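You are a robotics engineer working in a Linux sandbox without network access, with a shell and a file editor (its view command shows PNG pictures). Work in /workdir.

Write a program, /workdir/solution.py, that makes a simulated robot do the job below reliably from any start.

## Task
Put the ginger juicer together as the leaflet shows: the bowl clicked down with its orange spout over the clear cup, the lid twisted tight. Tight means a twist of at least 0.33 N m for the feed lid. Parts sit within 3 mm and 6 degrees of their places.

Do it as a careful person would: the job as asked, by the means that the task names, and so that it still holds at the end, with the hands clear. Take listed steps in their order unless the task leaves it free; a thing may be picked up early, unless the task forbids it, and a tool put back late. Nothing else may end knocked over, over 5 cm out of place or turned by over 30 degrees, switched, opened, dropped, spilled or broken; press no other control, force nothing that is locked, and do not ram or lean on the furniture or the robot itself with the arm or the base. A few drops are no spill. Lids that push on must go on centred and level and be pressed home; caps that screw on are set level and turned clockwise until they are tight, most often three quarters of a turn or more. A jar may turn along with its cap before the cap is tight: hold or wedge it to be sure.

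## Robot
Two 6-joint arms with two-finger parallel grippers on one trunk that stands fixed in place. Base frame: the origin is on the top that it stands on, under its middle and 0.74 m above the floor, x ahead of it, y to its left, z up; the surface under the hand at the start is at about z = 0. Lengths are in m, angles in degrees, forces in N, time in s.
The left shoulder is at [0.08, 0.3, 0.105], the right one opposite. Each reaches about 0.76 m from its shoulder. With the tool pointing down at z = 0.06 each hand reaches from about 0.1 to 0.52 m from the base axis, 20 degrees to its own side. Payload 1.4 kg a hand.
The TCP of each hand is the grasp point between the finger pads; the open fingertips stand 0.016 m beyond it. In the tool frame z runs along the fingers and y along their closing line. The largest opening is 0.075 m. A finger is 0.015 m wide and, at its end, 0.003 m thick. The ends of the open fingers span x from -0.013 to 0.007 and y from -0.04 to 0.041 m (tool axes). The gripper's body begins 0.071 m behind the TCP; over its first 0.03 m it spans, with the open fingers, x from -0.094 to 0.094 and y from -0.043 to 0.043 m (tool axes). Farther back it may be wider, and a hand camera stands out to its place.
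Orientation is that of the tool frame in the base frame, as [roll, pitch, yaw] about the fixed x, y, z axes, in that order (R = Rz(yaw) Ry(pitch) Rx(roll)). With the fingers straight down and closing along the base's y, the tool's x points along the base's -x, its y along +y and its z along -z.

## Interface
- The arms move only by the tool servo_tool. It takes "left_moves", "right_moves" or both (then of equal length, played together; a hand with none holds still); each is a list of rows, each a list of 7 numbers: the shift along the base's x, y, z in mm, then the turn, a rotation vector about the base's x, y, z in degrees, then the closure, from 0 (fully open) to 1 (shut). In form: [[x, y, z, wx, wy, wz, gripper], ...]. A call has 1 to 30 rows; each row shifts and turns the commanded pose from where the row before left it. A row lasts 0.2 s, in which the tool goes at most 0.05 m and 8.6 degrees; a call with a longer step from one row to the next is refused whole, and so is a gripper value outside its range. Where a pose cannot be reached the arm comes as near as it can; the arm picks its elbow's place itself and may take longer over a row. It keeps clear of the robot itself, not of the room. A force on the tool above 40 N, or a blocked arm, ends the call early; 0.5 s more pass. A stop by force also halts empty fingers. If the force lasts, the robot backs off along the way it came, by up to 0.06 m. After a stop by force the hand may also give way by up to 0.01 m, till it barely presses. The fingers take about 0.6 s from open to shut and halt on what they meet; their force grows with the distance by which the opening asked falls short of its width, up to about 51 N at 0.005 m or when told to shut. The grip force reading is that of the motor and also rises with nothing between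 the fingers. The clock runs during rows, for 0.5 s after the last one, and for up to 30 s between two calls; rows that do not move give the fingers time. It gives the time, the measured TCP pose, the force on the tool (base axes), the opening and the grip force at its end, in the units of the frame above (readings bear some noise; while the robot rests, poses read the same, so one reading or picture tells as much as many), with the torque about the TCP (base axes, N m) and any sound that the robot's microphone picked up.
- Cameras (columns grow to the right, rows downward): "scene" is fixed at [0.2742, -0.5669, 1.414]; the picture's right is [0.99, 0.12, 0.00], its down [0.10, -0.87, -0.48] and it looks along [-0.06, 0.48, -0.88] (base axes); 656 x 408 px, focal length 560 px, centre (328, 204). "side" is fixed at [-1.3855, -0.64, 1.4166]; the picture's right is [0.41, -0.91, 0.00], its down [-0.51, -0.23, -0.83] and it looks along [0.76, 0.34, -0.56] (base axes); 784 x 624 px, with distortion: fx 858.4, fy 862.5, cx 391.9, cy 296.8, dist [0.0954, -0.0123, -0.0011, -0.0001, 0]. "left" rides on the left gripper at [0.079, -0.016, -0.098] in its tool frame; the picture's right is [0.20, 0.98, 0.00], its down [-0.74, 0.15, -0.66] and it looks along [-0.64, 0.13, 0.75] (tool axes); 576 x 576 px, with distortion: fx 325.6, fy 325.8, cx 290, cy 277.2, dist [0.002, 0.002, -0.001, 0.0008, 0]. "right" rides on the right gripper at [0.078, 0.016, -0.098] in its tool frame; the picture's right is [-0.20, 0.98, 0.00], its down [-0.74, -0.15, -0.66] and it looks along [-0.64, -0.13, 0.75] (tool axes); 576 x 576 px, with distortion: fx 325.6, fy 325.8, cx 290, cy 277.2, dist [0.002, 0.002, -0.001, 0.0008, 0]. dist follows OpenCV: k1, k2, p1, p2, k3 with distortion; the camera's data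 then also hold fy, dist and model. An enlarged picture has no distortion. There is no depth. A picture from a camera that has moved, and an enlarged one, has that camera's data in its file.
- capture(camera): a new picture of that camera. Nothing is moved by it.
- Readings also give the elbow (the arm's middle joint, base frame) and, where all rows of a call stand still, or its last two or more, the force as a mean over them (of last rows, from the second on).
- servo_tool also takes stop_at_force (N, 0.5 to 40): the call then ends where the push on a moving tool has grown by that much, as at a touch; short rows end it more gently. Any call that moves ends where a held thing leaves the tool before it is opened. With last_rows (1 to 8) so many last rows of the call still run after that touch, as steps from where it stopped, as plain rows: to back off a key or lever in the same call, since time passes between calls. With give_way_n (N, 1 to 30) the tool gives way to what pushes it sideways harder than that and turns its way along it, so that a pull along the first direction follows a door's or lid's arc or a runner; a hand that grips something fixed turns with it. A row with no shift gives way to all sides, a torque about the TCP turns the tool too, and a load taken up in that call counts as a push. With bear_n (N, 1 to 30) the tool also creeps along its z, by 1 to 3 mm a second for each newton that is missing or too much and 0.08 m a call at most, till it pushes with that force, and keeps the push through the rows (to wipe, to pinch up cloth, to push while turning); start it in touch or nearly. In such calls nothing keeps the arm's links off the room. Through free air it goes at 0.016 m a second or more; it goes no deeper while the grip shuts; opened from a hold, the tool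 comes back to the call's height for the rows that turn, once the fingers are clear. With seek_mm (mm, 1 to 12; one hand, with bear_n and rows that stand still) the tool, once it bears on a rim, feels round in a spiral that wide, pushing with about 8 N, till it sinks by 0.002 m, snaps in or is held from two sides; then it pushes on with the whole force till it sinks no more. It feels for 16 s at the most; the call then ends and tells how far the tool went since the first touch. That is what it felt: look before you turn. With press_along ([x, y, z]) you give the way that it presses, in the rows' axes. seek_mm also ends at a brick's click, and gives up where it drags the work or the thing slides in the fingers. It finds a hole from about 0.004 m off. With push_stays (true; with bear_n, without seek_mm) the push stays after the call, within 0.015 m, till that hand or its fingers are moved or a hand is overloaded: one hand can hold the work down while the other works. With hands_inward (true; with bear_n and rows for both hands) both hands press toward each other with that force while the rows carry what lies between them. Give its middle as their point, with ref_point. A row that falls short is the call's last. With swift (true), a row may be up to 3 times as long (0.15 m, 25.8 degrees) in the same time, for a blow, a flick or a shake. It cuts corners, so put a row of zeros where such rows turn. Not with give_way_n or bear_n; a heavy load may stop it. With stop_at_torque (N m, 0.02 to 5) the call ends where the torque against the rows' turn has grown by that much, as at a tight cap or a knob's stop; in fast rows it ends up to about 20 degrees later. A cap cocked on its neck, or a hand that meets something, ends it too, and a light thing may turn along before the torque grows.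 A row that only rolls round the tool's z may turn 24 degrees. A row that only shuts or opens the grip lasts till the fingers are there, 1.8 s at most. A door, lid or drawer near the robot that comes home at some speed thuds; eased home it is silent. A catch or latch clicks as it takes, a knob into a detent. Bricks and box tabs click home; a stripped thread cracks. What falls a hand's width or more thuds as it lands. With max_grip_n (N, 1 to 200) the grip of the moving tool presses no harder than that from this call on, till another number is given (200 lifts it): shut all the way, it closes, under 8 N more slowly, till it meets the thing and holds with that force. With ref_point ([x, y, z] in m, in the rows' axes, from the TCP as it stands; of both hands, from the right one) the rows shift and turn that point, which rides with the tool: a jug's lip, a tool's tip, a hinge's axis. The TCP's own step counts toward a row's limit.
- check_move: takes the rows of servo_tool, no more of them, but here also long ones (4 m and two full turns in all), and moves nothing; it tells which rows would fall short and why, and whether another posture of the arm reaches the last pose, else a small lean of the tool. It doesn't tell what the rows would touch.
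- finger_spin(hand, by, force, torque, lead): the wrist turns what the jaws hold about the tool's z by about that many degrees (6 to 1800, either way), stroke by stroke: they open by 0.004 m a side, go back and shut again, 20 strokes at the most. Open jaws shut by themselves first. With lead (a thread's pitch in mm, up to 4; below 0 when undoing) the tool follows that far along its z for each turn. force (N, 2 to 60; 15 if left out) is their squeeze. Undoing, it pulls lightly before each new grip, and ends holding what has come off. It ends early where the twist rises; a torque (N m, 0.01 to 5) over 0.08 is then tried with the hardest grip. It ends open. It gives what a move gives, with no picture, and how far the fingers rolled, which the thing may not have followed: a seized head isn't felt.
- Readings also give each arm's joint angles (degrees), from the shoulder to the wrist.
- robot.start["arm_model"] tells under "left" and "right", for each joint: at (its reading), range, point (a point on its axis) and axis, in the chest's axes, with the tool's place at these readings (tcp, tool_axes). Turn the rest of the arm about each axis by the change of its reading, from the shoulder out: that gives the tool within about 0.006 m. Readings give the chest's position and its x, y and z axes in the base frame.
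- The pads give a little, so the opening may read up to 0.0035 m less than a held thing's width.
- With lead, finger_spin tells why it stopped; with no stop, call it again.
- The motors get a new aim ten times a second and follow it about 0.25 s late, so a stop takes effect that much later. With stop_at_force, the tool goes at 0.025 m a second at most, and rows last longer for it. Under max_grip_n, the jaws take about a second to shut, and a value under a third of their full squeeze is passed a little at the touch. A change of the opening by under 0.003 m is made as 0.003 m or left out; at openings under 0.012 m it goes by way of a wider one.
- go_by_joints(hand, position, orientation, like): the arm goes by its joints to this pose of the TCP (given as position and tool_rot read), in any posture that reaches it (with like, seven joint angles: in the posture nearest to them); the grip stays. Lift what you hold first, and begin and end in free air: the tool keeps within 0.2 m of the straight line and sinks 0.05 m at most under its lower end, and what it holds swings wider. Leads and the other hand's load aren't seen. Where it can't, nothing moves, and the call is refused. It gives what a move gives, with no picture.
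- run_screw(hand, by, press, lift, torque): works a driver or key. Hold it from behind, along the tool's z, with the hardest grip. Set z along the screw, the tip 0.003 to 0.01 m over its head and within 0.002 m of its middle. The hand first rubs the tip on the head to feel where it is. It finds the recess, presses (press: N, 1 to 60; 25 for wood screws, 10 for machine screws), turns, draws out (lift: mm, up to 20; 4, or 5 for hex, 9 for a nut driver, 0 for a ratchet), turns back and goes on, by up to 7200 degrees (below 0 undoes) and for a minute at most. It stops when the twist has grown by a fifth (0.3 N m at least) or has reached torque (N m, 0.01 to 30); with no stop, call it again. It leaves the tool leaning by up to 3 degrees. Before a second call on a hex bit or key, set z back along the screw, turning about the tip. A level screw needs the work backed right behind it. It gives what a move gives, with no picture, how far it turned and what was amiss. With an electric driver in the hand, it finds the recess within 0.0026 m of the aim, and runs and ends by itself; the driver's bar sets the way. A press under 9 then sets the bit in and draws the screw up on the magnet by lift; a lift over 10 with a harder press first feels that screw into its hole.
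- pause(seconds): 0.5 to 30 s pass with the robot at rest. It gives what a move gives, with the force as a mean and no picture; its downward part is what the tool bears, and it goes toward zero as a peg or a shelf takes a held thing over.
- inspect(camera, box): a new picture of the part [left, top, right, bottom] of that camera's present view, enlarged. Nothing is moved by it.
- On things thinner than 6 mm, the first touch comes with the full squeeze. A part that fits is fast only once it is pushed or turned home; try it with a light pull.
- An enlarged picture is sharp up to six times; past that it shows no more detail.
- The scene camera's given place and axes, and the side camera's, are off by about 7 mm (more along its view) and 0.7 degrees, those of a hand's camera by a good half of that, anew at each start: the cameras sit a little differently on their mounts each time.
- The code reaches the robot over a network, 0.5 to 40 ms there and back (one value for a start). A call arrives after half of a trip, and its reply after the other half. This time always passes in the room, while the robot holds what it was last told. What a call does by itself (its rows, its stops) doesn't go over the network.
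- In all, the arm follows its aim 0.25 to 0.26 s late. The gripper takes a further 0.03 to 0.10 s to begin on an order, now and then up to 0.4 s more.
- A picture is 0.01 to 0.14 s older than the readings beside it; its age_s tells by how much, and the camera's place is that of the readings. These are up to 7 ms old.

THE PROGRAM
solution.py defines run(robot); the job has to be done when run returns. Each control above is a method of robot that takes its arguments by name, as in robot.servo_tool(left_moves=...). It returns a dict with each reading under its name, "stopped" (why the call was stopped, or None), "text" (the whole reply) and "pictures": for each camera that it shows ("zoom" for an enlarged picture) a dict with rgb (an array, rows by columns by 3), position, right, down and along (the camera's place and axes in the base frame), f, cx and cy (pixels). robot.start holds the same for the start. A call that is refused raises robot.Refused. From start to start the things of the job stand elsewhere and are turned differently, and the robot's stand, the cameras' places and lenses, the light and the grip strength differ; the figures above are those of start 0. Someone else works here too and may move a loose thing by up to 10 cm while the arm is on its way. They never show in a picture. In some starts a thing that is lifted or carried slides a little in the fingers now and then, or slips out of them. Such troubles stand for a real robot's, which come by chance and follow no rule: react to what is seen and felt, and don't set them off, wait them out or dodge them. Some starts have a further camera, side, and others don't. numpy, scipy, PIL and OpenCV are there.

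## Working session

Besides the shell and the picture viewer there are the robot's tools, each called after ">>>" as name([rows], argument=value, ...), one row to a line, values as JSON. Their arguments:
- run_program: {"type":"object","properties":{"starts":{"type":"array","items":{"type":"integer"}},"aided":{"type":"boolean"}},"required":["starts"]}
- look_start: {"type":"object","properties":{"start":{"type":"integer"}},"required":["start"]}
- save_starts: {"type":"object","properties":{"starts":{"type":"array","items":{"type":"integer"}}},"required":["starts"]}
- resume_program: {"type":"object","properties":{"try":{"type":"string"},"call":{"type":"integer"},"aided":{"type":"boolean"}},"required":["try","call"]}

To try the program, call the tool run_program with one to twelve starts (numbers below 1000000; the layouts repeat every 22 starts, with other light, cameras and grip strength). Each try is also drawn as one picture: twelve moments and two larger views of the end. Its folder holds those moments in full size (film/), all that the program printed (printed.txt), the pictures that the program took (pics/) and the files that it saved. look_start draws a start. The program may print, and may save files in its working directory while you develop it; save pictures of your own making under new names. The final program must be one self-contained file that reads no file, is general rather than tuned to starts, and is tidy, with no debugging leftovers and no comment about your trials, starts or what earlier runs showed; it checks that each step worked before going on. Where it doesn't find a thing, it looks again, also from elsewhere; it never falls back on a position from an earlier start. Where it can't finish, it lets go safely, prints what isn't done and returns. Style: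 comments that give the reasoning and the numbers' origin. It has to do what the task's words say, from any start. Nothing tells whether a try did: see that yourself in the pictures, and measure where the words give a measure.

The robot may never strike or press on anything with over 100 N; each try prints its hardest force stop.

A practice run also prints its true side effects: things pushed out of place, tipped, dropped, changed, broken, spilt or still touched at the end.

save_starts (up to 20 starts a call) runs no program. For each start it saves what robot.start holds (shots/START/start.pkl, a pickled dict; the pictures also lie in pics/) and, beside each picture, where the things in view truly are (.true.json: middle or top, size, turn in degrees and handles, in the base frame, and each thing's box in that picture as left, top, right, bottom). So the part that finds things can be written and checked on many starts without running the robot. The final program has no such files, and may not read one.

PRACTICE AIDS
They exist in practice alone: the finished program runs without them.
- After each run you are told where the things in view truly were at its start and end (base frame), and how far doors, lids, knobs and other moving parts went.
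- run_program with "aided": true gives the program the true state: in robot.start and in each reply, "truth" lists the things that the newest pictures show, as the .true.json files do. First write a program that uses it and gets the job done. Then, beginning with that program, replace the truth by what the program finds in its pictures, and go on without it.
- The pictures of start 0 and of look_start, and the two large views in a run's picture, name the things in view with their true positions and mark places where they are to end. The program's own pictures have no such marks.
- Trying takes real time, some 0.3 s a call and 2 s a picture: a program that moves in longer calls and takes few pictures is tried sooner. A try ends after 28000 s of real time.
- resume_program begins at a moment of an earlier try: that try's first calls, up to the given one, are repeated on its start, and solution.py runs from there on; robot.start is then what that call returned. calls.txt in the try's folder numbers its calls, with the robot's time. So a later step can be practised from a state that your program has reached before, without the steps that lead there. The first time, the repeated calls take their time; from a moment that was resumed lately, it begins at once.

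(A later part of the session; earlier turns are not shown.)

>>> run_program(starts=[96,97,98,99,100,101], aided=true)

```text
start 96: the program ran to its end; ended at 1511 s after 695 calls; force stops 0; side effects: none; picture: runs/041_start96/film.png
truly, at the start (base frame, m): pulp cup middle [0.141, -0.083, 0.04], turned 179.0 degrees; juice cup middle [0.13, 0.12, 0.04], turned -76.0 degrees; wiper cage middle [0.262, 0.27, 0.035], turned -59.0 degrees; cone strainer middle [0.238, -0.314, 0.04], turned 168.0 degrees; juicer auger middle [0.464, -0.209, 0.041], turned 179.0 degrees; juicer pusher middle [0.242, 0.14, 0.042], turned 114.0 degrees; juicer bowl middle [0.43, 0.171, 0.033], turned -78.0 degrees; feed lid middle [0.434, -0.416, 0.05], turned 159.0 degrees; juicer base middle [0.33, -0.055, 0.076], turned -90.0 degrees; juicer leaflet middle [0.619, -0.055, 0.133], turned -90.0 degrees; drip pan middle [0.281, -0.596, 0.015], turned -65.0 degrees; cross bar middle [0.44, -0.62, 0.012], turned -87.0 degrees; walnut tray middle [0.22, 0.6, 0.014], turned -90.0 degrees
truly, at the end (base frame, m): pulp cup middle [0.329, 0.053, 0.052], turned 150.0 degrees; juice cup middle [0.329, -0.163, 0.052], turned -88.0 degrees; wiper cage middle [0.33, -0.054, 0.155], turned -81.0 degrees; cone strainer middle [0.33, -0.055, 0.16], turned -139.0 degrees; juicer auger middle [0.33, -0.055, 0.165], turned 152.0 degrees; juicer pusher middle [0.33, -0.056, 0.258], turned 64.0 degrees; juicer bowl middle [0.33, -0.054, 0.148], turned -90.0 degrees; feed lid middle [0.33, -0.055, 0.221], turned 98.0 degrees; drip pan middle [0.281, -0.596, 0.015], turned -65.0 degrees; walnut tray middle [0.22, 0.6, 0.014], turned -90.0 degrees; cross bar middle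 [0.44, -0.62, 0.012], turned -87.0 degrees; honey press frame middle [0.33, -0.805, 0.08], turned -90.0 degrees; spindle rest middle [0.462, -0.835, 0.02], turned -90.0 degrees; honey press leaflet middle [0.619, -0.805, 0.133], turned -90.0 degrees
[139] MOVED: let pulp cup slip at (-108.5,19.0,165.4) lean(0.1,-0.5) yaw 95.5, width now 0.0
[140] Trying to set the pulp cup in its place: the left arm was stopped: injected slip.
[153] MOVED:   [153] find pulp cup in 3 views: (-158.8,-12.0,-0.1) lean(-0.0,-0.0) yaw 91.1 | true[153] (-158,-13,0..80) tilt 0 yaw -89
[276] MOVED:   [276] find lid in 4 views: (102.1,-361.0,0.1) lean(-0.0,0.0) yaw 91.1 | true[276] (104,-361,0..100) tilt 0 yaw -111
[286] MOVED cage between 285 and 286: [0.262, 0.27, 0.035] -> [0.196, 0.276, 0.035] tilt 0 mounted False
[288] Trying to set the cage in its place: the cage is no longer where it was.
[307] MOVED:   [307] find cage in 4 views: (-134.4,332.5,0.1) lean(-0.0,-0.0) yaw 91.1 | true[307] (-134,331,0..70) tilt 0 yaw 30
[373] MOVED: let strainer slip at (-42.3,-137.4,218.7) lean(-0.5,-0.2) yaw 90.7, width now 0.0
[374] Trying to set the strainer in its place: the right arm was stopped: injected slip.
[387] MOVED:   [387] find strainer in 3 views: (-79.7,-177.3,-0.0) lean(-0.0,-0.0) yaw 91.1 | true[387] (-78,-177,0..80) tilt 0 yaw -111
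[505] MOVED: let lid slip at (137.2,-334.4,200.9) lean(-1.5,0.5) yaw 94.4, width now 0.0
[506] Trying to set the lid in its place: the right arm was stopped: injected slip.
[519] MOVED:   [519] find lid in 3 views: (96.8,-357.2,0.1) lean(-0.0,0.0) yaw 91.1 | true[519] (99,-357,0..100) tilt 0 yaw -111
[628] MOVED: let pusher slip at (-32.7,57.7,306.4) lean(-1.0,-2.0) yaw 44.4, width now 0.0
[629] Trying to set the pusher in its place: the right arm was stopped: injected slip.
[642] MOVED:   [642] find pusher in 3 views: (-101.2,9.6,16.6) lean(-56.9,1.3) yaw -89.1 | true[642] (-142,9,-10..56) tilt 85 yaw -23
[695] The juicer is put together.

start 97: the program ran to its end; ended at 2034 s after 865 calls; force stops 0; side effects: none; picture: runs/041_start97/film.png
truly, at the start (base frame, m): pulp cup middle [0.251, -0.056, 0.04], turned 169.0 degrees; juice cup middle [0.182, 0.133, 0.04], turned -101.0 degrees; wiper cage middle [0.248, 0.421, 0.035], turned 75.0 degrees; cone strainer middle [0.171, -0.17, 0.04], turned -75.0 degrees; juicer auger middle [0.465, 0.084, 0.041], turned 178.0 degrees; juicer pusher middle [0.138, -0.051, 0.042], turned 81.0 degrees; juicer bowl middle [0.424, 0.385, 0.033], turned -80.0 degrees; feed lid middle [0.402, -0.11, 0.05], turned 129.0 degrees; juicer base middle [0.33, 0.145, 0.076], turned -90.0 degrees; cross bar middle [0.44, -0.42, 0.012], turned -87.0 degrees; drip pan middle [0.281, -0.396, 0.015], turned -65.0 degrees; juicer leaflet middle [0.619, 0.145, 0.133], turned -90.0 degrees; honey press frame middle [0.33, -0.605, 0.08], turned -90.0 degrees; spindle rest middle [0.462, -0.635, 0.02], turned -90.0 degrees; honey press leaflet middle [0.619, -0.605, 0.133], turned -90.0 degrees
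truly, at the end (base frame, m): pulp cup middle [0.33, 0.253, 0.052], turned -171.0 degrees; juice cup middle [0.329, 0.037, 0.052], turned 84.0 degrees; wiper cage middle [0.331, 0.145, 0.155], turned 24.0 degrees; cone strainer middle [0.33, 0.146, 0.16], turned 3.0 degrees; juicer auger middle [0.33, 0.145, 0.165], turned -148.0 degrees; juicer pusher middle [0.329, 0.145, 0.258], turned -174.0 degrees; juicer bowl middle [0.33, 0.146, 0.148], turned -90.0 degrees; feed lid middle [0.33, 0.145, 0.221], turned 20.0 degrees; honey press frame middle [0.33, -0.605, 0.08], turned -90.0 degrees; spindle rest middle [0.462, -0.635, 0.02], turned -90.0 degrees; comb basket middle [0.3, -0.81, 0.04], turned -90.0 degrees; drip pan middle [0.28, -0.394, 0.015], turned -62.0 degrees; walnut tray middle [0.22, 0.8, 0.014], turned -90.0 degrees; cross bar middle [0.44, -0.42, 0.012], turned -87.0 degrees; pressing plate middle [0.43, -0.805, 0.024], turned -90.0 degrees; honey press leaflet middle [0.619, -0.605, 0.133], turned -90.0 degrees
[94] MOVED: let juice cup slip at (-149.7,-6.7,93.4) lean(1.1,-2.4) yaw 89.6, width now 0.0
[95] Trying to set the juice cup in its place: the right arm was stopped: injected slip.
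[109] MOVED:   [109] find juice cup in 3 views: (-10.5,-102.7,25.8) lean(-19.1,11.7) yaw -2.4 | true[109] (-172,-84,-5..60) tilt 88 yaw 56
[127] MOVED:   [127] find juice cup in 4 views: NONE | true[127] (-172,-84,-5..60) tilt 88 yaw 56
[141] MOVED:   [141] find juice cup in 8 views: NONE | true[141] (-172,-84,-5..60) tilt 88 yaw 56
[157] MOVED:   [157] find juice cup in 12 views: (-161.9,-46.6,24.8) lean(-17.3,-54.6) yaw -15.6 | true[157] (-172,-84,-5..60) tilt 88 yaw 56
[176] Trying to set the juice cup in its place: the left arm did not get where it was sent.
[205] MOVED:   [205] find juice cup in 4 views: (-231.6,307.3,26.5) lean(49.6,28.6) yaw 119.6 | true[205] (-197,326,-14..67) tilt 88 yaw -153
[234] MOVED juice cup between 233 and 234: [0.314, -0.202, 0.027] -> [0.325, -0.208, 0.027] tilt 88 mounted False
[252] MOVED:   [252] find juice cup in 4 views: (14.3,-318.0,24.6) lean(-27.2,-50.4) yaw -30.2 | true[252] (-5,-353,-4..59) tilt 88 yaw -93
[371] MOVED: let bowl slip at (97.4,242.7,90.7) lean(-0.6,-0.9) yaw 9.8, width now 0.0
[372] Trying to set the bowl in its place: the left arm was stopped: injected slip.
[385] MOVED:   [385] find bowl in 3 views: (101.9,237.6,0.9) lean(0.0,-0.0) yaw 19.9 | true[385] (101,239,0..66) tilt 0 yaw 20
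[466] MOVED: let cage slip at (-8.3,165.5,212.8) lean(0.2,-0.0) yaw 48.7, width now 0.0
[467] Trying to set the cage in its place: the left arm was stopped: injected slip.
[480] MOVED:   [480] find cage in 3 views: (-23.9,207.5,0.2) lean(0.0,0.0) yaw 89.6 | true[480] (-23,207,0..70) tilt 0 yaw 132
[595] MOVED: let auger slip at (64.2,-12.0,246.5) lean(-1.3,0.2) yaw 134.2, width now 0.0006
[596] Trying to set the auger in its place: the left arm was stopped: injected slip.
[609] MOVED:   [609] find auger in 3 views: (104.8,-9.8,0.0) lean(-0.0,0.0) yaw 89.6 | true[609] (104,-11,0..82) tilt 0 yaw -53
[801] MOVED: let pusher slip at (-192.4,-197.7,97.2) lean(-0.0,1.4) yaw 89.4, width now 0.0
[802] Trying to set the pusher in its place: the left arm was stopped: injected slip.
[816] MOVED:   [816] find pusher in 3 views: (-197.7,-191.1,15.8) lean(24.7,-51.4) yaw 29.3 | true[816] (-178,-228,-14..60) tilt 85 yaw 124
[865] The juicer is put together.

start 98: the program ran to its end; ended at 1472 s after 684 calls; force stops 0; side effects: none; picture: runs/041_start98/film.png
truly, at the start (base frame, m): pulp cup middle [0.36, -0.17, 0.04], turned -89.0 degrees; juice cup middle [0.175, 0.116, 0.04], turned -105.0 degrees; wiper cage middle [0.281, 0.304, 0.035], turned -84.0 degrees; cone strainer middle [0.27, -0.205, 0.04], turned -90.0 degrees; juicer auger middle [0.464, -0.091, 0.041], turned -77.0 degrees; juicer pusher middle [0.113, -0.114, 0.042], turned 124.0 degrees; juicer bowl middle [0.441, 0.297, 0.033], turned -90.0 degrees; feed lid middle [0.457, -0.291, 0.05], turned -102.0 degrees; drip pan middle [0.281, -0.496, 0.015], turned -65.0 degrees; cross bar middle [0.44, -0.52, 0.012], turned -87.0 degrees; juicer base middle [0.33, 0.045, 0.076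], turned -90.0 degrees; juicer leaflet middle [0.619, 0.045, 0.133], turned -90.0 degrees; honey press frame middle [0.33, -0.705, 0.08], turned -90.0 degrees
truly, at the end (base frame, m): pulp cup middle [0.329, 0.153, 0.052], turned -10.0 degrees; juice cup middle [0.331, -0.062, 0.052], turned -106.0 degrees; wiper cage middle [0.331, 0.045, 0.155], turned -155.0 degrees; cone strainer middle [0.33, 0.045, 0.16], turned -29.0 degrees; juicer auger middle [0.33, 0.045, 0.165], turned -88.0 degrees; juicer pusher middle [0.329, 0.045, 0.258], turned 164.0 degrees; juicer bowl middle [0.33, 0.046, 0.148], turned -90.0 degrees; feed lid middle [0.33, 0.045, 0.221], turned -143.0 degrees; honey press frame middle [0.33, -0.705, 0.08], turned -90.0 degrees; drip pan middle [0.281, -0.496, 0.015], turned -65.0 degrees; walnut tray middle [0.22, 0.7, 0.014], turned -90.0 degrees; cross bar middle [0.44, -0.52, 0.012], turned -87.0 degrees; spindle rest middle [0.462, -0.735, 0.02], turned -90.0 degrees; honey press leaflet middle [0.619, -0.705, 0.133], turned -90.0 degrees; comb basket middle [0.3, -0.91, 0.04], turned -90.0 degrees; pressing plate middle [0.43, -0.905, 0.024], turned -90.0 degrees
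[96] MOVED: let juice cup slip at (-155.0,73.6,118.1) lean(0.4,-1.9) yaw 90.9, width now 0.0
[97] Trying to set the juice cup in its place: the right arm was stopped: injected slip.
[111] MOVED:   [111] find juice cup in 3 views: (-155.8,72.3,-0.1) lean(-0.0,0.0) yaw 90.8 | true[111] (-155,73,0..80) tilt 0 yaw -15
[319] MOVED: let cage slip at (-52.3,258.1,127.8) lean(0.4,-1.1) yaw 90.7, width now 0.0
[320] Trying to set the cage in its place: the left arm was stopped: injected slip.
[333] MOVED:   [333] find cage in 3 views: (-51.2,255.1,-0.0) lean(0.0,-0.0) yaw 90.8 | true[333] (-48,256,0..70) tilt 0 yaw 8
[393] MOVED: let strainer slip at (-57.3,-248.8,76.7) lean(-0.2,0.4) yaw 90.7, width now 0.0
[394] Trying to set the strainer in its place: the right arm was stopped: injected slip.
[407] MOVED:   [407] find strainer in 3 views: (-57.6,-248.6,-0.0) lean(0.0,0.0) yaw 90.8 | true[407] (-56,-248,0..80) tilt 0 yaw 2
[480] MOVED: let auger slip at (142.5,-130.7,79.4) lean(-3.1,-1.3) yaw 90.8, width now 0.0
[481] Trying to set the auger in its place: the right arm was stopped: injected slip.
[494] MOVED:   [494] find auger in 3 views: (120.1,-139.0,-0.0) lean(-0.0,-0.0) yaw 90.8 | true[494] (121,-138,0..82) tilt 0 yaw 13
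[684] The juicer is put together.

start 99: the program ran to its end; ended at 541 s after 205 calls; force stops 0; side effects: none; picture: runs/041_start99/film.png
truly, at the start (base frame, m): pulp cup middle [0.103, -0.096, 0.04], turned -75.0 degrees; juice cup middle [0.172, 0.17, 0.04], turned -84.0 degrees; wiper cage middle [0.247, 0.31, 0.035], turned 58.0 degrees; cone strainer middle [0.188, -0.263, 0.04], turned 112.0 degrees; juicer auger middle [0.468, -0.002, 0.041], turned -92.0 degrees; juicer pusher middle [0.206, -0.067, 0.042], turned -99.0 degrees; juicer bowl middle [0.422, 0.267, 0.033], turned -87.0 degrees; feed lid middle [0.382, -0.321, 0.05], turned -172.0 degrees; drip pan middle [0.281, -0.496, 0.015], turned -65.0 degrees; cross bar middle [0.44, -0.52, 0.012], turned -87.0 degrees; juicer base middle [0.33, 0.045, 0.076], turned -90.0 degrees; juicer leaflet middle [0.619, 0.045, 0.133], turned -90.0 degrees; honey press frame middle [0.33, -0.705, 0.08], turned -90.0 degrees
truly, at the end (base frame, m): pulp cup middle [0.103, -0.096, 0.04], turned -75.0 degrees; juice cup middle [0.167, -0.031, 0.027], turned -58.0 degrees; wiper cage middle [0.247, 0.31, 0.035], turned 58.0 degrees; cone strainer middle [0.188, -0.263, 0.04], turned 112.0 degrees; juicer auger middle [0.468, -0.002, 0.041], turned -92.0 degrees; juicer pusher middle [0.169, -0.114, 0.023], turned -45.0 degrees; juicer bowl middle [0.422, 0.267, 0.033], turned -87.0 degrees; feed lid middle [0.382, -0.321, 0.05], turned -172.0 degrees; honey press frame middle [0.33, -0.705, 0.08], turned -90.0 degrees; drip pan middle [0.281, -0.496, 0.015], turned -65.0 degrees; walnut tray middle [0.22, 0.7, 0.014], turned -90.0 degrees; cross bar middle [0.44,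 -0.52, 0.012], turned -87.0 degrees; spindle rest middle [0.462, -0.735, 0.02], turned -90.0 degrees; honey press leaflet middle [0.619, -0.705, 0.133], turned -90.0 degrees; comb basket middle [0.3, -0.91, 0.04], turned -90.0 degrees; pressing plate middle [0.43, -0.905, 0.024], turned -90.0 degrees
ounted False
[98] MOVED: let juice cup slip at (-38.5,-76.4,183.1) lean(-0.2,0.6) yaw 78.6, width now 0.0
[99] Trying to set the juice cup in its place: the right arm was stopped: injected slip.
[112] MOVED:   [112] find juice cup in 3 views: (-130.3,-60.2,33.3) lean(-49.8,-28.2) yaw 119.5 | true[112] (-163,-76,-7..62) tilt 88 yaw 32
[115] Trying to set the juice cup in its place: no grip is free for the juice cup.
[124] MOVED:   [124] find juice cup in 3 views: (-130.4,-55.7,26.8) lean(-48.6,-30.3) yaw -59.9 | true[124] (-163,-76,-7..62) tilt 88 yaw 32
[126] Trying to set the juice cup in its place: no grip is free for the juice cup.
[135] MOVED:   [135] find juice cup in 3 views: (-131.8,-56.0,27.2) lean(-48.5,-30.3) yaw -60.0 | true[135] (-163,-76,-7..62) tilt 88 yaw 32
[137] Trying to set the juice cup in its place: no grip is free for the juice cup.
[146] MOVED:   [146] find juice cup in 3 views: (-130.6,-55.4,27.1) lean(-48.6,-30.2) yaw -60.3 | true[146] (-163,-76,-7..62) tilt 88 yaw 32
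[149] Trying to set the juice cup in its place: no grip is free for the juice cup.
[158] MOVED:   [158] find juice cup in 3 views: (-131.0,-55.6,30.8) lean(-48.5,-30.5) yaw -72.6 | true[158] (-163,-76,-7..62) tilt 88 yaw 32
[160] Trying to set the juice cup in its place: no grip is free for the juice cup.
[169] MOVED:   [169] find juice cup in 3 views: (-129.5,-56.2,28.1) lean(-48.8,-29.9) yaw -60.7 | true[169] (-163,-76,-7..62) tilt 88 yaw 32
[171] Trying to set the juice cup in its place: no grip is free for the juice cup.
[180] MOVED:   [180] find juice cup in 3 views: (-130.3,-56.9,27.8) lean(-48.6,-30.3) yaw -60.0 | true[180] (-163,-76,-7..62) tilt 88 yaw 32
[182] Trying to set the juice cup in its place: no grip is free for the juice cup.
[191] MOVED:   [191] find juice cup in 3 views: (-130.4,-56.0,28.0) lean(-48.5,-30.3) yaw -59.9 | true[191] (-163,-76,-7..62) tilt 88 yaw 32
[194] Trying to set the juice cup in its place: no grip is free for the juice cup.
[203] MOVED:   [203] find juice cup in 3 views: (-130.1,-55.8,27.5) lean(-48.6,-30.1) yaw -59.8 | true[203] (-163,-76,-7..62) tilt 88 yaw 32
[205] Trying to set the juice cup in its place: no grip is free for the juice cup.
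[205] Not done: set the juice cup in its place; set the pulp cup in its place; set the bowl in its place; click the bowl down; set the cage in its place; set the strainer in its place; set the auger in its place; set the lid in its place; twist the lid tight; set the pusher in its place.

start 100: the program ran to its end; ended at 1428 s after 637 calls; force stops 0; side effects: none; picture: runs/041_start100/film.png
truly, at the start (base frame, m): pulp cup middle [0.206, 0.041, 0.04], turned 3.0 degrees; juice cup middle [0.105, 0.036, 0.04], turned -43.0 degrees; wiper cage middle [0.161, 0.437, 0.035], turned 128.0 degrees; cone strainer middle [0.225, -0.08, 0.04], turned -109.0 degrees; juicer auger middle [0.345, -0.132, 0.041], turned 96.0 degrees; juicer pusher middle [0.196, 0.189, 0.042], turned -87.0 degrees; juicer bowl middle [0.409, 0.404, 0.033], turned -77.0 degrees; feed lid middle [0.494, -0.154, 0.05], turned -99.0 degrees; juicer base middle [0.33, 0.145, 0.076], turned -90.0 degrees; cross bar middle [0.44, -0.42, 0.012], turned -87.0 degrees; drip pan middle [0.281, -0.396, 0.015], turned -65.0 degrees; juicer leaflet middle [0.619, 0.145, 0.133], turned -90.0 degrees; honey press frame middle [0.33, -0.605, 0.08], turned -90.0 degrees; spindle rest middle [0.462, -0.635, 0.02], turned -90.0 degrees; honey press leaflet middle [0.619, -0.605, 0.133], turned -90.0 degrees
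truly, at the end (base frame, m): pulp cup middle [0.331, 0.253, 0.052], turned -28.0 degrees; juice cup middle [0.33, 0.038, 0.052], turned -83.0 degrees; wiper cage middle [0.33, 0.145, 0.155], turned 17.0 degrees; cone strainer middle [0.33, 0.145, 0.16], turned 143.0 degrees; juicer auger middle [0.33, 0.145, 0.165], turned 89.0 degrees; juicer pusher middle [0.33, 0.146, 0.258], turned -79.0 degrees; juicer bowl middle [0.33, 0.146, 0.148], turned -91.0 degrees; feed lid middle [0.33, 0.145, 0.221], turned -141.0 degrees; honey press frame middle [0.33, -0.605, 0.08], turned -90.0 degrees; spindle rest middle [0.462, -0.635, 0.02], turned -90.0 degrees; comb basket middle [0.3, -0.81, 0.04], turned -90.0 degrees; drip pan middle [0.281, -0.396, 0.015], turned -65.0 degrees; cross bar middle [0.44, -0.42, 0.012], turned -87.0 degrees; walnut tray middle [0.22, 0.8, 0.014], turned -90.0 degrees; honey press leaflet middle [0.619, -0.605, 0.133], turned -90.0 degrees; pressing plate middle [0.43, -0.805, 0.024], turned -90.0 degrees
[304] MOVED: let strainer slip at (-43.9,-76.8,234.3) lean(-0.9,0.4) yaw 142.7, width now 0.0
[305] Trying to set the strainer in its place: the left arm was stopped: injected slip.
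[318] MOVED:   [318] find strainer in 3 views: NONE | true[318] (-101,-370,-29..107) tilt 74 yaw -146
[332] MOVED:   [332] find strainer in 7 views: NONE | true[332] (-101,-370,-29..107) tilt 74 yaw -146
[349] MOVED:   [349] find strainer in 11 views: (-132.9,-395.2,30.5) lean(43.1,34.3) yaw 121.5 | true[349] (-101,-370,-29..107) tilt 74 yaw -146
[478] MOVED: let lid slip at (167.1,-221.0,176.1) lean(-0.5,-0.2) yaw 91.1, width now 0.0
[479] Trying to set the lid in its place: the left arm was stopped: injected slip.
[492] MOVED:   [492] find lid in 3 views: (187.7,-307.7,0.1) lean(-0.0,-0.0) yaw 91.3 | true[492] (189,-305,0..100) tilt 0 yaw -10
[637] The juicer is put together.

start 101: the program ran to its end; ended at 1110 s after 502 calls; force stops 0; side effects: none; picture: runs/041_start101/film.png
truly, at the start (base frame, m): pulp cup middle [0.032, -0.123, 0.04], turned 77.0 degrees; juice cup middle [0.152, 0.2, 0.04], turned 64.0 degrees; wiper cage middle [0.128, 0.047, 0.035], turned -175.0 degrees; cone strainer middle [0.189, -0.364, 0.04], turned 32.0 degrees; juicer auger middle [0.455, -0.18, 0.041], turned -90.0 degrees; juicer pusher middle [0.195, -0.066, 0.042], turned 105.0 degrees; juicer bowl middle [0.415, 0.205, 0.033], turned -168.0 degrees; feed lid middle [0.409, -0.383, 0.05], turned -102.0 degrees; juicer base middle [0.33, -0.055, 0.076], turned -90.0 degrees; juicer leaflet middle [0.613, -0.123, 0.133], turned -91.0 degrees; drip pan middle [0.281, -0.596, 0.015], turned -65.0 degrees; cross bar middle [0.44, -0.62, 0.012], turned -87.0 degrees; walnut tray middle [0.22, 0.6, 0.014], turned -90.0 degrees
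truly, at the end (base frame, m): pulp cup middle [0.33, 0.054, 0.052], turned 150.0 degrees; juice cup middle [0.33, -0.162, 0.052], turned 5.0 degrees; wiper cage middle [0.33, -0.054, 0.155], turned 125.0 degrees; cone strainer middle [0.164, -0.251, 0.04], turned 176.0 degrees; juicer auger middle [0.455, -0.18, 0.041], turned -90.0 degrees; juicer pusher middle [0.195, -0.066, 0.042], turned 105.0 degrees; juicer bowl middle [0.33, -0.054, 0.148], turned -89.0 degrees; feed lid middle [0.409, -0.383, 0.05], turned -102.0 degrees; drip pan middle [0.281, -0.596, 0.015], turned -65.0 degrees; walnut tray middle [0.22, 0.6, 0.014], turned -90.0 degrees; cross bar middle [0.44, -0.62, 0.012], turned -87.0 degrees; honey press frame middle [0.33, -0.805, 0.08], turned -90.0 degrees; spindle rest middle [0.462, -0.835, 0.02], turned -90.0 degrees; honey press leaflet middle [0.619, -0.805, 0.133], turned -90.0 degrees
[337] MOVED: let cage slip at (-110.9,40.4,233.0) lean(0.5,-0.5) yaw 84.7, width now 0.0
[338] Trying to set the cage in its place: the right arm was stopped: injected slip.
[351] MOVED:   [351] find cage in 3 views: (-136.5,73.0,0.1) lean(0.0,-0.0) yaw 89.3 | true[351] (-134,73,0..70) tilt 0 yaw -92
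[368]   [368] STOPPED stopped in row 14 (right hand): the held thing left the tool; the commanded pose is now the measured one
[369] Trying to set the cage in its place: the right arm was stopped: stopped in row 14 (right hand): the held thing left the tool; the commanded pose is now the measured one.
[383] MOVED:   [383] find cage in 3 views: (-193.2,112.2,0.1) lean(0.0,-0.0) yaw 89.3 | true[383] (-192,111,0..70) tilt 0 yaw -79
[451] MOVED: let strainer slip at (-43.8,-244.7,205.1) lean(0.4,-0.5) yaw 121.8, width now 0.0
[452] Trying to set the strainer in its place: the right arm was stopped: injected slip.
[465] MOVED:   [465] find strainer in 3 views: (-167.1,-196.6,79.6) lean(0.6,-0.4) yaw 89.3 | true[465] (-166,-196,0..80) tilt 180 yaw -94
[467] Trying to set the strainer in its place: no grip is free for the strainer.
[476] MOVED:   [476] find strainer in 3 views: (-166.8,-196.5,79.8) lean(0.5,-0.3) yaw 89.3 | true[476] (-166,-196,0..80) tilt 180 yaw -94
[478] Trying to set the strainer in its place: no grip is free for the strainer.
[484] Trying to set the strainer in its place: no place for the right camera to look from.
[486] Trying to set the strainer in its place: no place for the right camera to look from.
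[486] Trying to set the strainer in its place: no place for the right camera to look from.
[486] Trying to set the strainer in its place: no place for the right camera to look from.
[489] Trying to set the strainer in its place: no place for the right camera to look from.
[491] MOVED:   [491] find strainer in 3 views: (-166.2,-196.8,77.5) lean(0.8,-0.0) yaw -90.7 | true[491] (-166,-196,0..80) tilt 180 yaw -94
[491] Trying to set the strainer in its place: no grip is free for the strainer.
[500] MOVED:   [500] find strainer in 3 views: (-168.0,-195.7,78.2) lean(0.1,0.2) yaw 89.3 | true[500] (-166,-196,0..80) tilt 180 yaw -94
[502] Trying to set the strainer in its place: no grip is free for the strainer.
[502] Not done: set the strainer in its place; set the auger in its place; set the lid in its place; twist the lid tight; set the pusher in its place.
```

```bash
cd /workdir/runs; grep -E '^--- (47[6-9]|48[0-9]|49[01]) ' 041_start101/log.txt | cut -c1-150; grep -A3 -E '^=== (play|MISS)' 041_start101/log.txt | grep -E '^===' | tail -42 | head -24 | cut -c1-220; sed -n '/let juice cup slip/,/checkpoint set the juice/p' 041_start97/dbg.txt | cut -c1-210 | grep -v 'look_again [^j]'
```

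```text
--- 476 capture camera=right by call<picture<look_over<seek
--- 477 servo_tool right_moves=26 max_grip_n=50 by call<servo<play<play
--- 478 servo_tool right_moves=6 max_grip_n=50 by call<servo<play<play
--- 479 servo_tool right_moves=22 max_grip_n=50 by call<servo<play<play
--- 480 servo_tool right_moves=6 max_grip_n=50 by call<servo<play<play
--- 481 capture camera=right by call<picture<look_over<seek
--- 482 servo_tool right_moves=15 max_grip_n=50 by call<servo<play<play
--- 483 servo_tool right_moves=6 max_grip_n=50 by call<servo<play<play
--- 484 capture camera=right by call<picture<look_over<seek
--- 485 servo_tool right_moves=20 max_grip_n=50 by call<servo<play<play
--- 486 servo_tool right_moves=6 max_grip_n=50 by call<servo<play<play
--- 487 servo_tool right_moves=29 max_grip_n=50 by call<servo<play<play
--- 488 servo_tool right_moves=6 max_grip_n=50 by call<servo<play<play
--- 489 capture camera=right by call<picture<look_over<seek
--- 490 servo_tool right_moves=29 max_grip_n=50 by call<servo<play<play
--- 491 servo_tool right_moves=6 max_grip_n=50 by call<servo<play<play
=== play right from [ 56.99 -34.03 119.18  82.25 128.24 109.71] via 2: [ 56.3 -33.6 119.2  82.1 126.2 108.5] [ 58.5 -33.6 119.3  82.3 130.2 110.5]
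=== MISS right None [ 0.04 -0.05  0.17  0.45 -0.16  0.42] mm [-1.33 -1.28 -1.4 ] lead [-0.51 -0.83 -1.08 -1.07 -0.95 -0.52  0.35  0.58  1.09  0.71  0.71  0.51]
=== play right from [ 58.52 -33.62 119.28  82.34 130.24 110.51] via 2: [ 57.7 -33.  117.3  81.  128.4 109.9] [-48.5   4.9  74.7  59.3  89.8   1.5]
=== MISS right None [ 0.22 -0.16  0.1   0.06  0.56  1.61] mm [0.27 1.4  0.3 ] lead [-0.51 -0.83 -1.08 -1.07 -0.95 -0.52  0.35  0.58  1.09  0.71  0.71  0.51]
=== play right from [-48.55   4.88  74.7   59.33  89.77   1.48] via 2: [-48.3   4.7  74.8  59.4  90.3   3.1] [-50.5   5.6  73.9  58.9  89.1  -0.5]
=== MISS right None [-0.12 -0.11  0.06 -0.55 -0.28 -0.09] mm [ 0.88 -1.25  1.61] lead [-0.51 -0.83 -1.08 -1.07 -0.95 -0.52  0.35  0.58  1.09  0.71  0.71  0.51]
=== play right from [-50.51   5.58  73.92  58.93  89.05  -0.52] via 2: [-49.8   4.1  76.1  60.2  90.4   0.4] [ 27.6 -38.1 114.4  78.5  97.3  86. ]
=== MISS right None [ 0.09 -0.63  0.3  -0.04  0.08 -0.87] mm [-1.92 -1.03 -0.14] lead [-0.51 -0.83 -1.08 -1.07 -0.95 -0.52  0.35  0.58  1.09  0.71  0.71  0.51]
=== play right from [ 27.58 -38.13 114.4   78.51  97.33  85.98] via 2: [ 27.7 -38.8 114.7  78.5  97.4  85.1] [ 29.4 -39.1 115.3  78.9  97.5  88. ]
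=== MISS right None [ 0.09 -0.63  0.17  0.24  0.18  0.39] mm [-1.75 -1.22  0.42] lead [-0.51 -0.83 -1.08 -1.07 -0.95 -0.52  0.35  0.58  1.09  0.71  0.71  0.51]
=== play right from [ 29.39 -39.12 115.29  78.94  97.49  87.98] via 2: [ 28.6 -38.3 113.3  79.2  96.   87.3] [ 28.2 -36.5 112.3  81.9  94.6   7.8]
=== MISS right None [-0.15  0.43 -0.09 -0.12 -0.28  1.87] mm [ 0.45  2.38 -0.41] lead [-0.51 -0.83 -1.08 -1.07 -0.95 -0.52  0.35  0.58  1.09  0.71  0.71  0.51]
=== play right from [ 28.17 -36.47 112.26  81.85  94.58   7.79] via 2: [ 28.9 -37.4 114.3  81.7  96.    9.7] [ 29.  -37.8 114.4  81.9  96.2   5.8]
=== MISS right None [ 0.26 -0.41  0.13  0.15  0.15  0.45] mm [-1.57 -0.23  0.08] lead [-0.51 -0.83 -1.08 -1.07 -0.95 -0.52  0.35  0.58  1.09  0.71  0.71  0.51]
=== play right from [ 29.01 -37.83 114.4   81.92  96.21   5.79] via 2: [ 28.4 -36.8 112.4  80.3  94.7   6.2] [-48.5   4.5  74.9  59.5  89.2  -0.4]
=== MISS right None [ 0.23  0.05 -0.33  0.34  0.09  0.24] mm [0.77 1.37 0.96] lead [-0.51 -0.83 -1.08 -1.07 -0.95 -0.52  0.35  0.58  1.09  0.71  0.71  0.51]
=== play right from [-48.51   4.5   74.89  59.47  89.2   -0.35] via 2: [-48.3   4.6  74.6  59.8  89.3  -0.1] [-50.5   5.6  73.9  58.9  89.1  -0.5]
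=== MISS right None [ 0.09 -0.3   0.16 -0.05 -0.14  0.07] mm [0.2  1.43 1.15] lead [-0.51 -0.83 -1.08 -1.07 -0.95 -0.52  0.35  0.58  1.09  0.71  0.71  0.51]
=== play right from [-50.51   5.58  73.92  58.93  89.05  -0.52] via 2: [-49.6   3.9  76.2  60.7  90.6  -0.5] [ 65.  -32.9 118.8  77.3 111.3 -53.5]
=== MISS right None [-0.2  -0.29  0.54 -0.35 -0.38  0.64] mm [-0.92 -0.56 -2.48] lead [-0.51 -0.83 -1.08 -1.07 -0.95 -0.52  0.35  0.58  1.09  0.71  0.71  0.51]
=== play right from [ 65.03 -32.89 118.84  77.28 111.31 -53.46] via 2: [ 64.8 -33.2 119.4  76.9 110.9 -52.8] [ 67.  -33.5 119.6  77.6 111.7 -54.4]
=== MISS right None [ 0.13 -0.46  0.5  -0.02 -0.12  0.16] mm [-1.29 -1.21 -1.6 ] lead [-0.51 -0.83 -1.08 -1.07 -0.95 -0.52  0.35  0.58  1.09  0.71  0.71  0.51]
=== play right from [ 67.03 -33.53 119.58  77.57 111.67 -54.39] via 2: [ 66.3 -32.6 117.9  75.8 109.9 -53.2] [-48.5   4.9  74.7  59.2  89.4  -0.4]
=== MISS right None [ 0.08 -0.51  0.68 -0.29  0.24 -0.4 ] mm [-1.4   0.86 -0.31] lead [-0.51 -0.83 -1.08 -1.07 -0.95 -0.52  0.35  0.58  1.09  0.71  0.71  0.51]
MOVED: let juice cup slip at (-149.7,-6.7,93.4) lean(1.1,-2.4) yaw 89.6, width now 0.0
Trying to set the juice cup in its place: the right arm was stopped: injected slip.
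MOVED:   [109] find juice cup in 3 views: (-10.5,-102.7,25.8) lean(-19.1,11.7) yaw -2.4 | true[109] (-172,-84,-5..60) tilt 88 yaw 56
PLAN juice cup right 35 None
  [116] look_again juice cup (-9.9,-105.3,24.8) lean(-19.2,10.6) yaw -2.1 sup 0.18/1.0 moved 2.9mm 1.1d  | true[116] (-172,-84,-5..60) tilt 88 yaw 56
MOVED:   [127] find juice cup in 4 views: NONE | true[127] (-172,-84,-5..60) tilt 88 yaw 56
MOVED:   [141] find juice cup in 8 views: NONE | true[141] (-172,-84,-5..60) tilt 88 yaw 56
MOVED:   [157] find juice cup in 12 views: (-161.9,-46.6,24.8) lean(-17.3,-54.6) yaw -15.6 | true[157] (-172,-84,-5..60) tilt 88 yaw 56
PLAN juice cup left 115 [ 0.32 -0.16]
  [163] look_again juice cup (-160.1,-45.8,24.7) lean(-17.9,-54.3) yaw -16.2 sup 0.37/1.0 moved 2.0mm 1.1d  | true[163] (-172,-84,-5..60) tilt 88 yaw 56
  [169] reach juice cup (-159.5,-46.1,24.5) lean(-18.1,-54.3) yaw -16.0 sup 0.38/0.9 moved 0.7mm 0.3d  | true[169] (-172,-84,-5..60) tilt 88 yaw 56
  [174] watch juice cup (-158.0,-44.4,158.4) lean(-16.2,-54.9) yaw -23.7 sup 0.41/0.8 moved 1.9mm 2.3d  | true[174] (-171,-84,125..193) tilt 88 yaw 64
Trying to set the juice cup in its place: the left arm did not get where it was sent.
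  [183] watch juice cup (-236.8,320.8,158.7) lean(50.0,27.9) yaw 119.1 sup 0.38/0.9 moved 0.7mm 0.2d  | true[183] (-202,339,125..193) tilt 88 yaw -164
PLAN juice cup left 115 [ 0.32 -0.16]
  [194] look_again juice cup (-237.7,314.1,29.6) lean(50.9,26.3) yaw 110.3 sup 0.12/1.0 moved 5.6mm 2.1d  | true[194] (-197,326,-14..67) tilt 88 yaw -153
MOVED:   [205] find juice cup in 4 views: (-231.6,307.3,26.5) lean(49.6,28.6) yaw 119.6 | true[205] (-197,326,-14..67) tilt 88 yaw -153
PLAN juice cup left 115 [ 0.32 -0.16]
  [212] look_again juice cup (-231.8,307.1,25.4) lean(49.6,28.6) yaw 119.7 sup 0.34/1.0 moved 1.1mm 0.7d  | true[212] (-197,326,-14..67) tilt 88 yaw -153
  [218] reach juice cup (-231.8,307.7,25.3) lean(49.6,28.5) yaw 119.7 sup 0.39/0.9 moved 0.6mm 0.1d  | true[218] (-197,326,-14..67) tilt 88 yaw -153
  [223] watch juice cup (-229.9,306.0,157.2) lean(49.5,28.7) yaw 109.5 sup 0.39/0.9 moved 1.7mm 1.1d  | true[223] (-196,325,117..198) tilt 88 yaw -152
  [229] watch juice cup (-7.8,-302.6,82.7) lean(-28.8,-49.5) yaw 48.6 sup 0.46/0.9 moved 1.5mm 0.6d  | true[229] (-28,-337,40..122) tilt 88 yaw 58
MOVED juice cup between 233 and 234: [0.314, -0.202, 0.027] -> [0.325, -0.208, 0.027] tilt 88 mounted False
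PLAN juice cup right 45 None
  [241] look_again juice cup (-4.2,-309.3,30.4) lean(-29.6,-49.0) yaw 42.8 sup 0.12/1.0 moved 4.3mm 1.4d  | true[241] (-5,-353,-4..59) tilt 88 yaw -93
MOVED:   [252] find juice cup in 4 views: (14.3,-318.0,24.6) lean(-27.2,-50.4) yaw -30.2 | true[252] (-5,-353,-4..59) tilt 88 yaw -93
PLAN juice cup right 50 None
  [258] look_again juice cup (14.2,-319.0,27.1) lean(-27.3,-50.3) yaw -31.0 sup 0.60/1.0 moved 2.7mm 0.8d  | true[258] (-5,-353,-4..59) tilt 88 yaw -93
  [264] reach juice cup (13.6,-319.4,25.1) lean(-26.5,-50.5) yaw -29.0 sup 0.57/1.0 moved 2.1mm 3.9d  | true[264] (-5,-353,-4..59) tilt 88 yaw -93
  [269] watch juice cup (13.5,-318.8,158.8) lean(-26.9,-50.5) yaw -18.0 sup 0.42/0.8 moved 1.6mm 3.4d  | true[269] (-6,-353,126..191) tilt 88 yaw -100
  [269] watch juice cup (11.8,-322.1,155.9) lean(-25.8,-49.9) yaw -26.1 sup 0.40/0.8 moved 2.6mm 0.6d  | true[269] (-6,-353,126..191) tilt 88 yaw -100
  [277] watch juice cup (1.3,-106.1,129.6) lean(-1.3,-1.8) yaw -180.0 sup 0.27/0.8 moved 1.6mm 2.3d  | true[277] (1,-109,128..209) tilt 0 yaw 174
  [277] watch juice cup (0.8,-105.8,130.3) lean(-0.5,-4.4) yaw -180.0 sup 0.31/0.8 moved 1.1mm 1.7d  | true[277] (1,-109,128..209) tilt 0 yaw 174
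  [282] watch juice cup (0.2,-110.6,34.0) lean(-0.9,0.8) yaw 179.9 sup 0.45/1.3 moved 2.2mm 1.3d base:0.57/1.1 | true[282] (1,-110,31..115) tilt 3 yaw 174
  [287] watch juice cup (-1.0,-107.7,19.3) lean(1.2,1.9) yaw -179.8 sup 0.51/1.5 moved 0.7mm 2.2d base:0.57/1.1 | true[287] (0,-107,17..101) tilt 3 yaw 174
  [293] watch juice cup (-1.7,-106.9,19.1) lean(0.1,0.4) yaw -179.9 sup 0.51/1.5 moved 2.1mm 0.2d base:0.54/1.1 | true[293] (-1,-107,18..99) tilt 2 yaw 174
GATE juice cup 1 0.7
  [301] sits juice cup (1.9,-109.3,12.6) lean(-1.9,1.2) yaw 180.0 sup 0.47/1.2 moved 2.3mm 2.2d base:0.62/1.0 | true[301] (-1,-108,12..92) tilt 0 yaw 174
  [301] sits juice cup (1.9,-109.1,12.7) lean(-2.0,1.2) yaw -179.6 sup 0.49/1.2 moved 4.6mm 2.6d base:0.62/1.0 | true[301] (-1,-108,12..92) tilt 0 yaw 174
SITS juice cup 0.8304666487083566 0.5537983581566375 2.216165228466322 0.4686549058143437
== checkpoint set the juice cup in its place cpu 256: call 301
```

```bash
cd /workdir/runs; awk '/^--- 174 /,/^--- 178 /' 041_start97/log.txt | grep -vE '^(right_|left_finger)' | cut -c1-260
```

```text
--- 174 capture camera=left by call<picture<pictures<watch
=== play left from [ 64.91 -11.82 105.74  63.33  71.47 -38.59] via 4: [ 65.3 -11.7 105.7  61.7  71.3 -38.9] [ 75.1  31.4  53.6  55.5  65.2 -41.6] [ 74.5  31.3  53.6  57.2  66.5 -41.6] [ 65.2  56.1  28.5  69.1  72.8 -54. ]
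--- 175 servo_tool left_moves=23 max_grip_n=18 by call<servo<play<play
time: 514.5
left_position: [0.278, -0.2199, 0.1106]
left_tool_rot: [166.9, 29.9, 53.5]
left_wrist_force: [-4.6, 10.3, -4.6]
left_moment: [-0.15, 0.07, 0.01]
left_width: 0.0555
left_joint angles: [65.3, 56.0, 0.0, 27.8, 69.0, 71.6, -53.2]
left joints allow a turn about the tool's z of: [60.0, 0.0]
head pan, tilt: [15.5, 59.1]
=== MISS left juice cup [-0.07  0.48 -1.9   0.94 -0.6   0.43] mm [-0.87 -1.19  4.8 ] lead [-0.21 -0.8  -0.76 -0.75 -0.62 -0.38  0.38  0.46  0.92  0.87  0.62  0.58]
=== play left from [ 65.16  56.05  28.51  69.11  72.83 -54.04] via 2: [ 65.1  56.5  26.6  69.2  72.2 -53.6] [ 64.4  58.   26.5  69.3  73.3 -55. ]
--- 176 servo_tool left_moves=6 max_grip_n=18 by call<servo<play<play
time: 516.2
left_position: [0.2894, -0.2218, 0.1054]
left_tool_rot: [165.8, 28.9, 52.9]
left_wrist_force: [-0.3, -2.5, 2.0]
left_mean force: [-3.6, 5.84, -1.36]
left_moment: [0.0, 0.09, 0.01]
left_width: 0.0555
left_joint angles: [64.7, 60.2, 0.0, 20.9, 71.8, 72.4, -54.5]
left joints allow a turn about the tool's z of: [60.0, 0.0]
head pan, tilt: [15.5, 59.1]
=== MISS left juice cup [ 0.03  2.44 -6.34  2.53 -0.24  0.12] mm [ 1.18 -5.04  8.23] lead [-0.21 -0.8  -0.76 -0.75 -0.62 -0.38  0.38  0.46  0.92  0.87  0.62  0.58]
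=== play left from [ 64.41  58.02  26.51  69.26  73.34 -55.03] via 2: [ 64.7  59.8  21.   71.8  72.5 -54.4] [ 64.7  59.8  21.   71.8  72.5 -54.4]
--- 177 servo_tool left_moves=6 max_grip_n=18 by call<servo<play<play
time: 518.0
left_position: [0.2891, -0.2239, 0.1111]
left_tool_rot: [164.9, 29.4, 52.4]
left_wrist_force: [-2.3, 4.5, -1.1]
left_mean force: [-2.7, 4.9, -1.46]
left_moment: [-0.07, -0.03, 0.0]
left_width: 0.0555
left_joint angles: [64.7, 60.2, 0.0, 19.8, 72.0, 72.3, -54.5]
left joints allow a turn about the tool's z of: [60.0, 0.0]
head pan, tilt: [15.5, 59.1]
=== MISS left juice cup [ 0.1  -0.22 -0.61 -0.13 -0.06  0.07] mm [-0.36 -2.08  5.52] lead [-0.21 -0.8  -0.76 -0.75 -0.62 -0.38  0.38  0.46  0.92  0.87  0.62  0.58]
=== play left from [ 64.74  59.83  21.01  71.77  72.48 -54.43] via 4: [ 64.5  59.   21.2  70.6  71.7 -53.9] [ 47.7  15.   40.4  54.6  61.6 -44.5] [ 47.7  15.   40.4  56.5  62.8 -44.4] [-73.4 -25.2 114.6  69.   72.7 -42.6]
--- 178 servo_tool left_moves=30 max_grip_n=18 by call<servo<play<play
```

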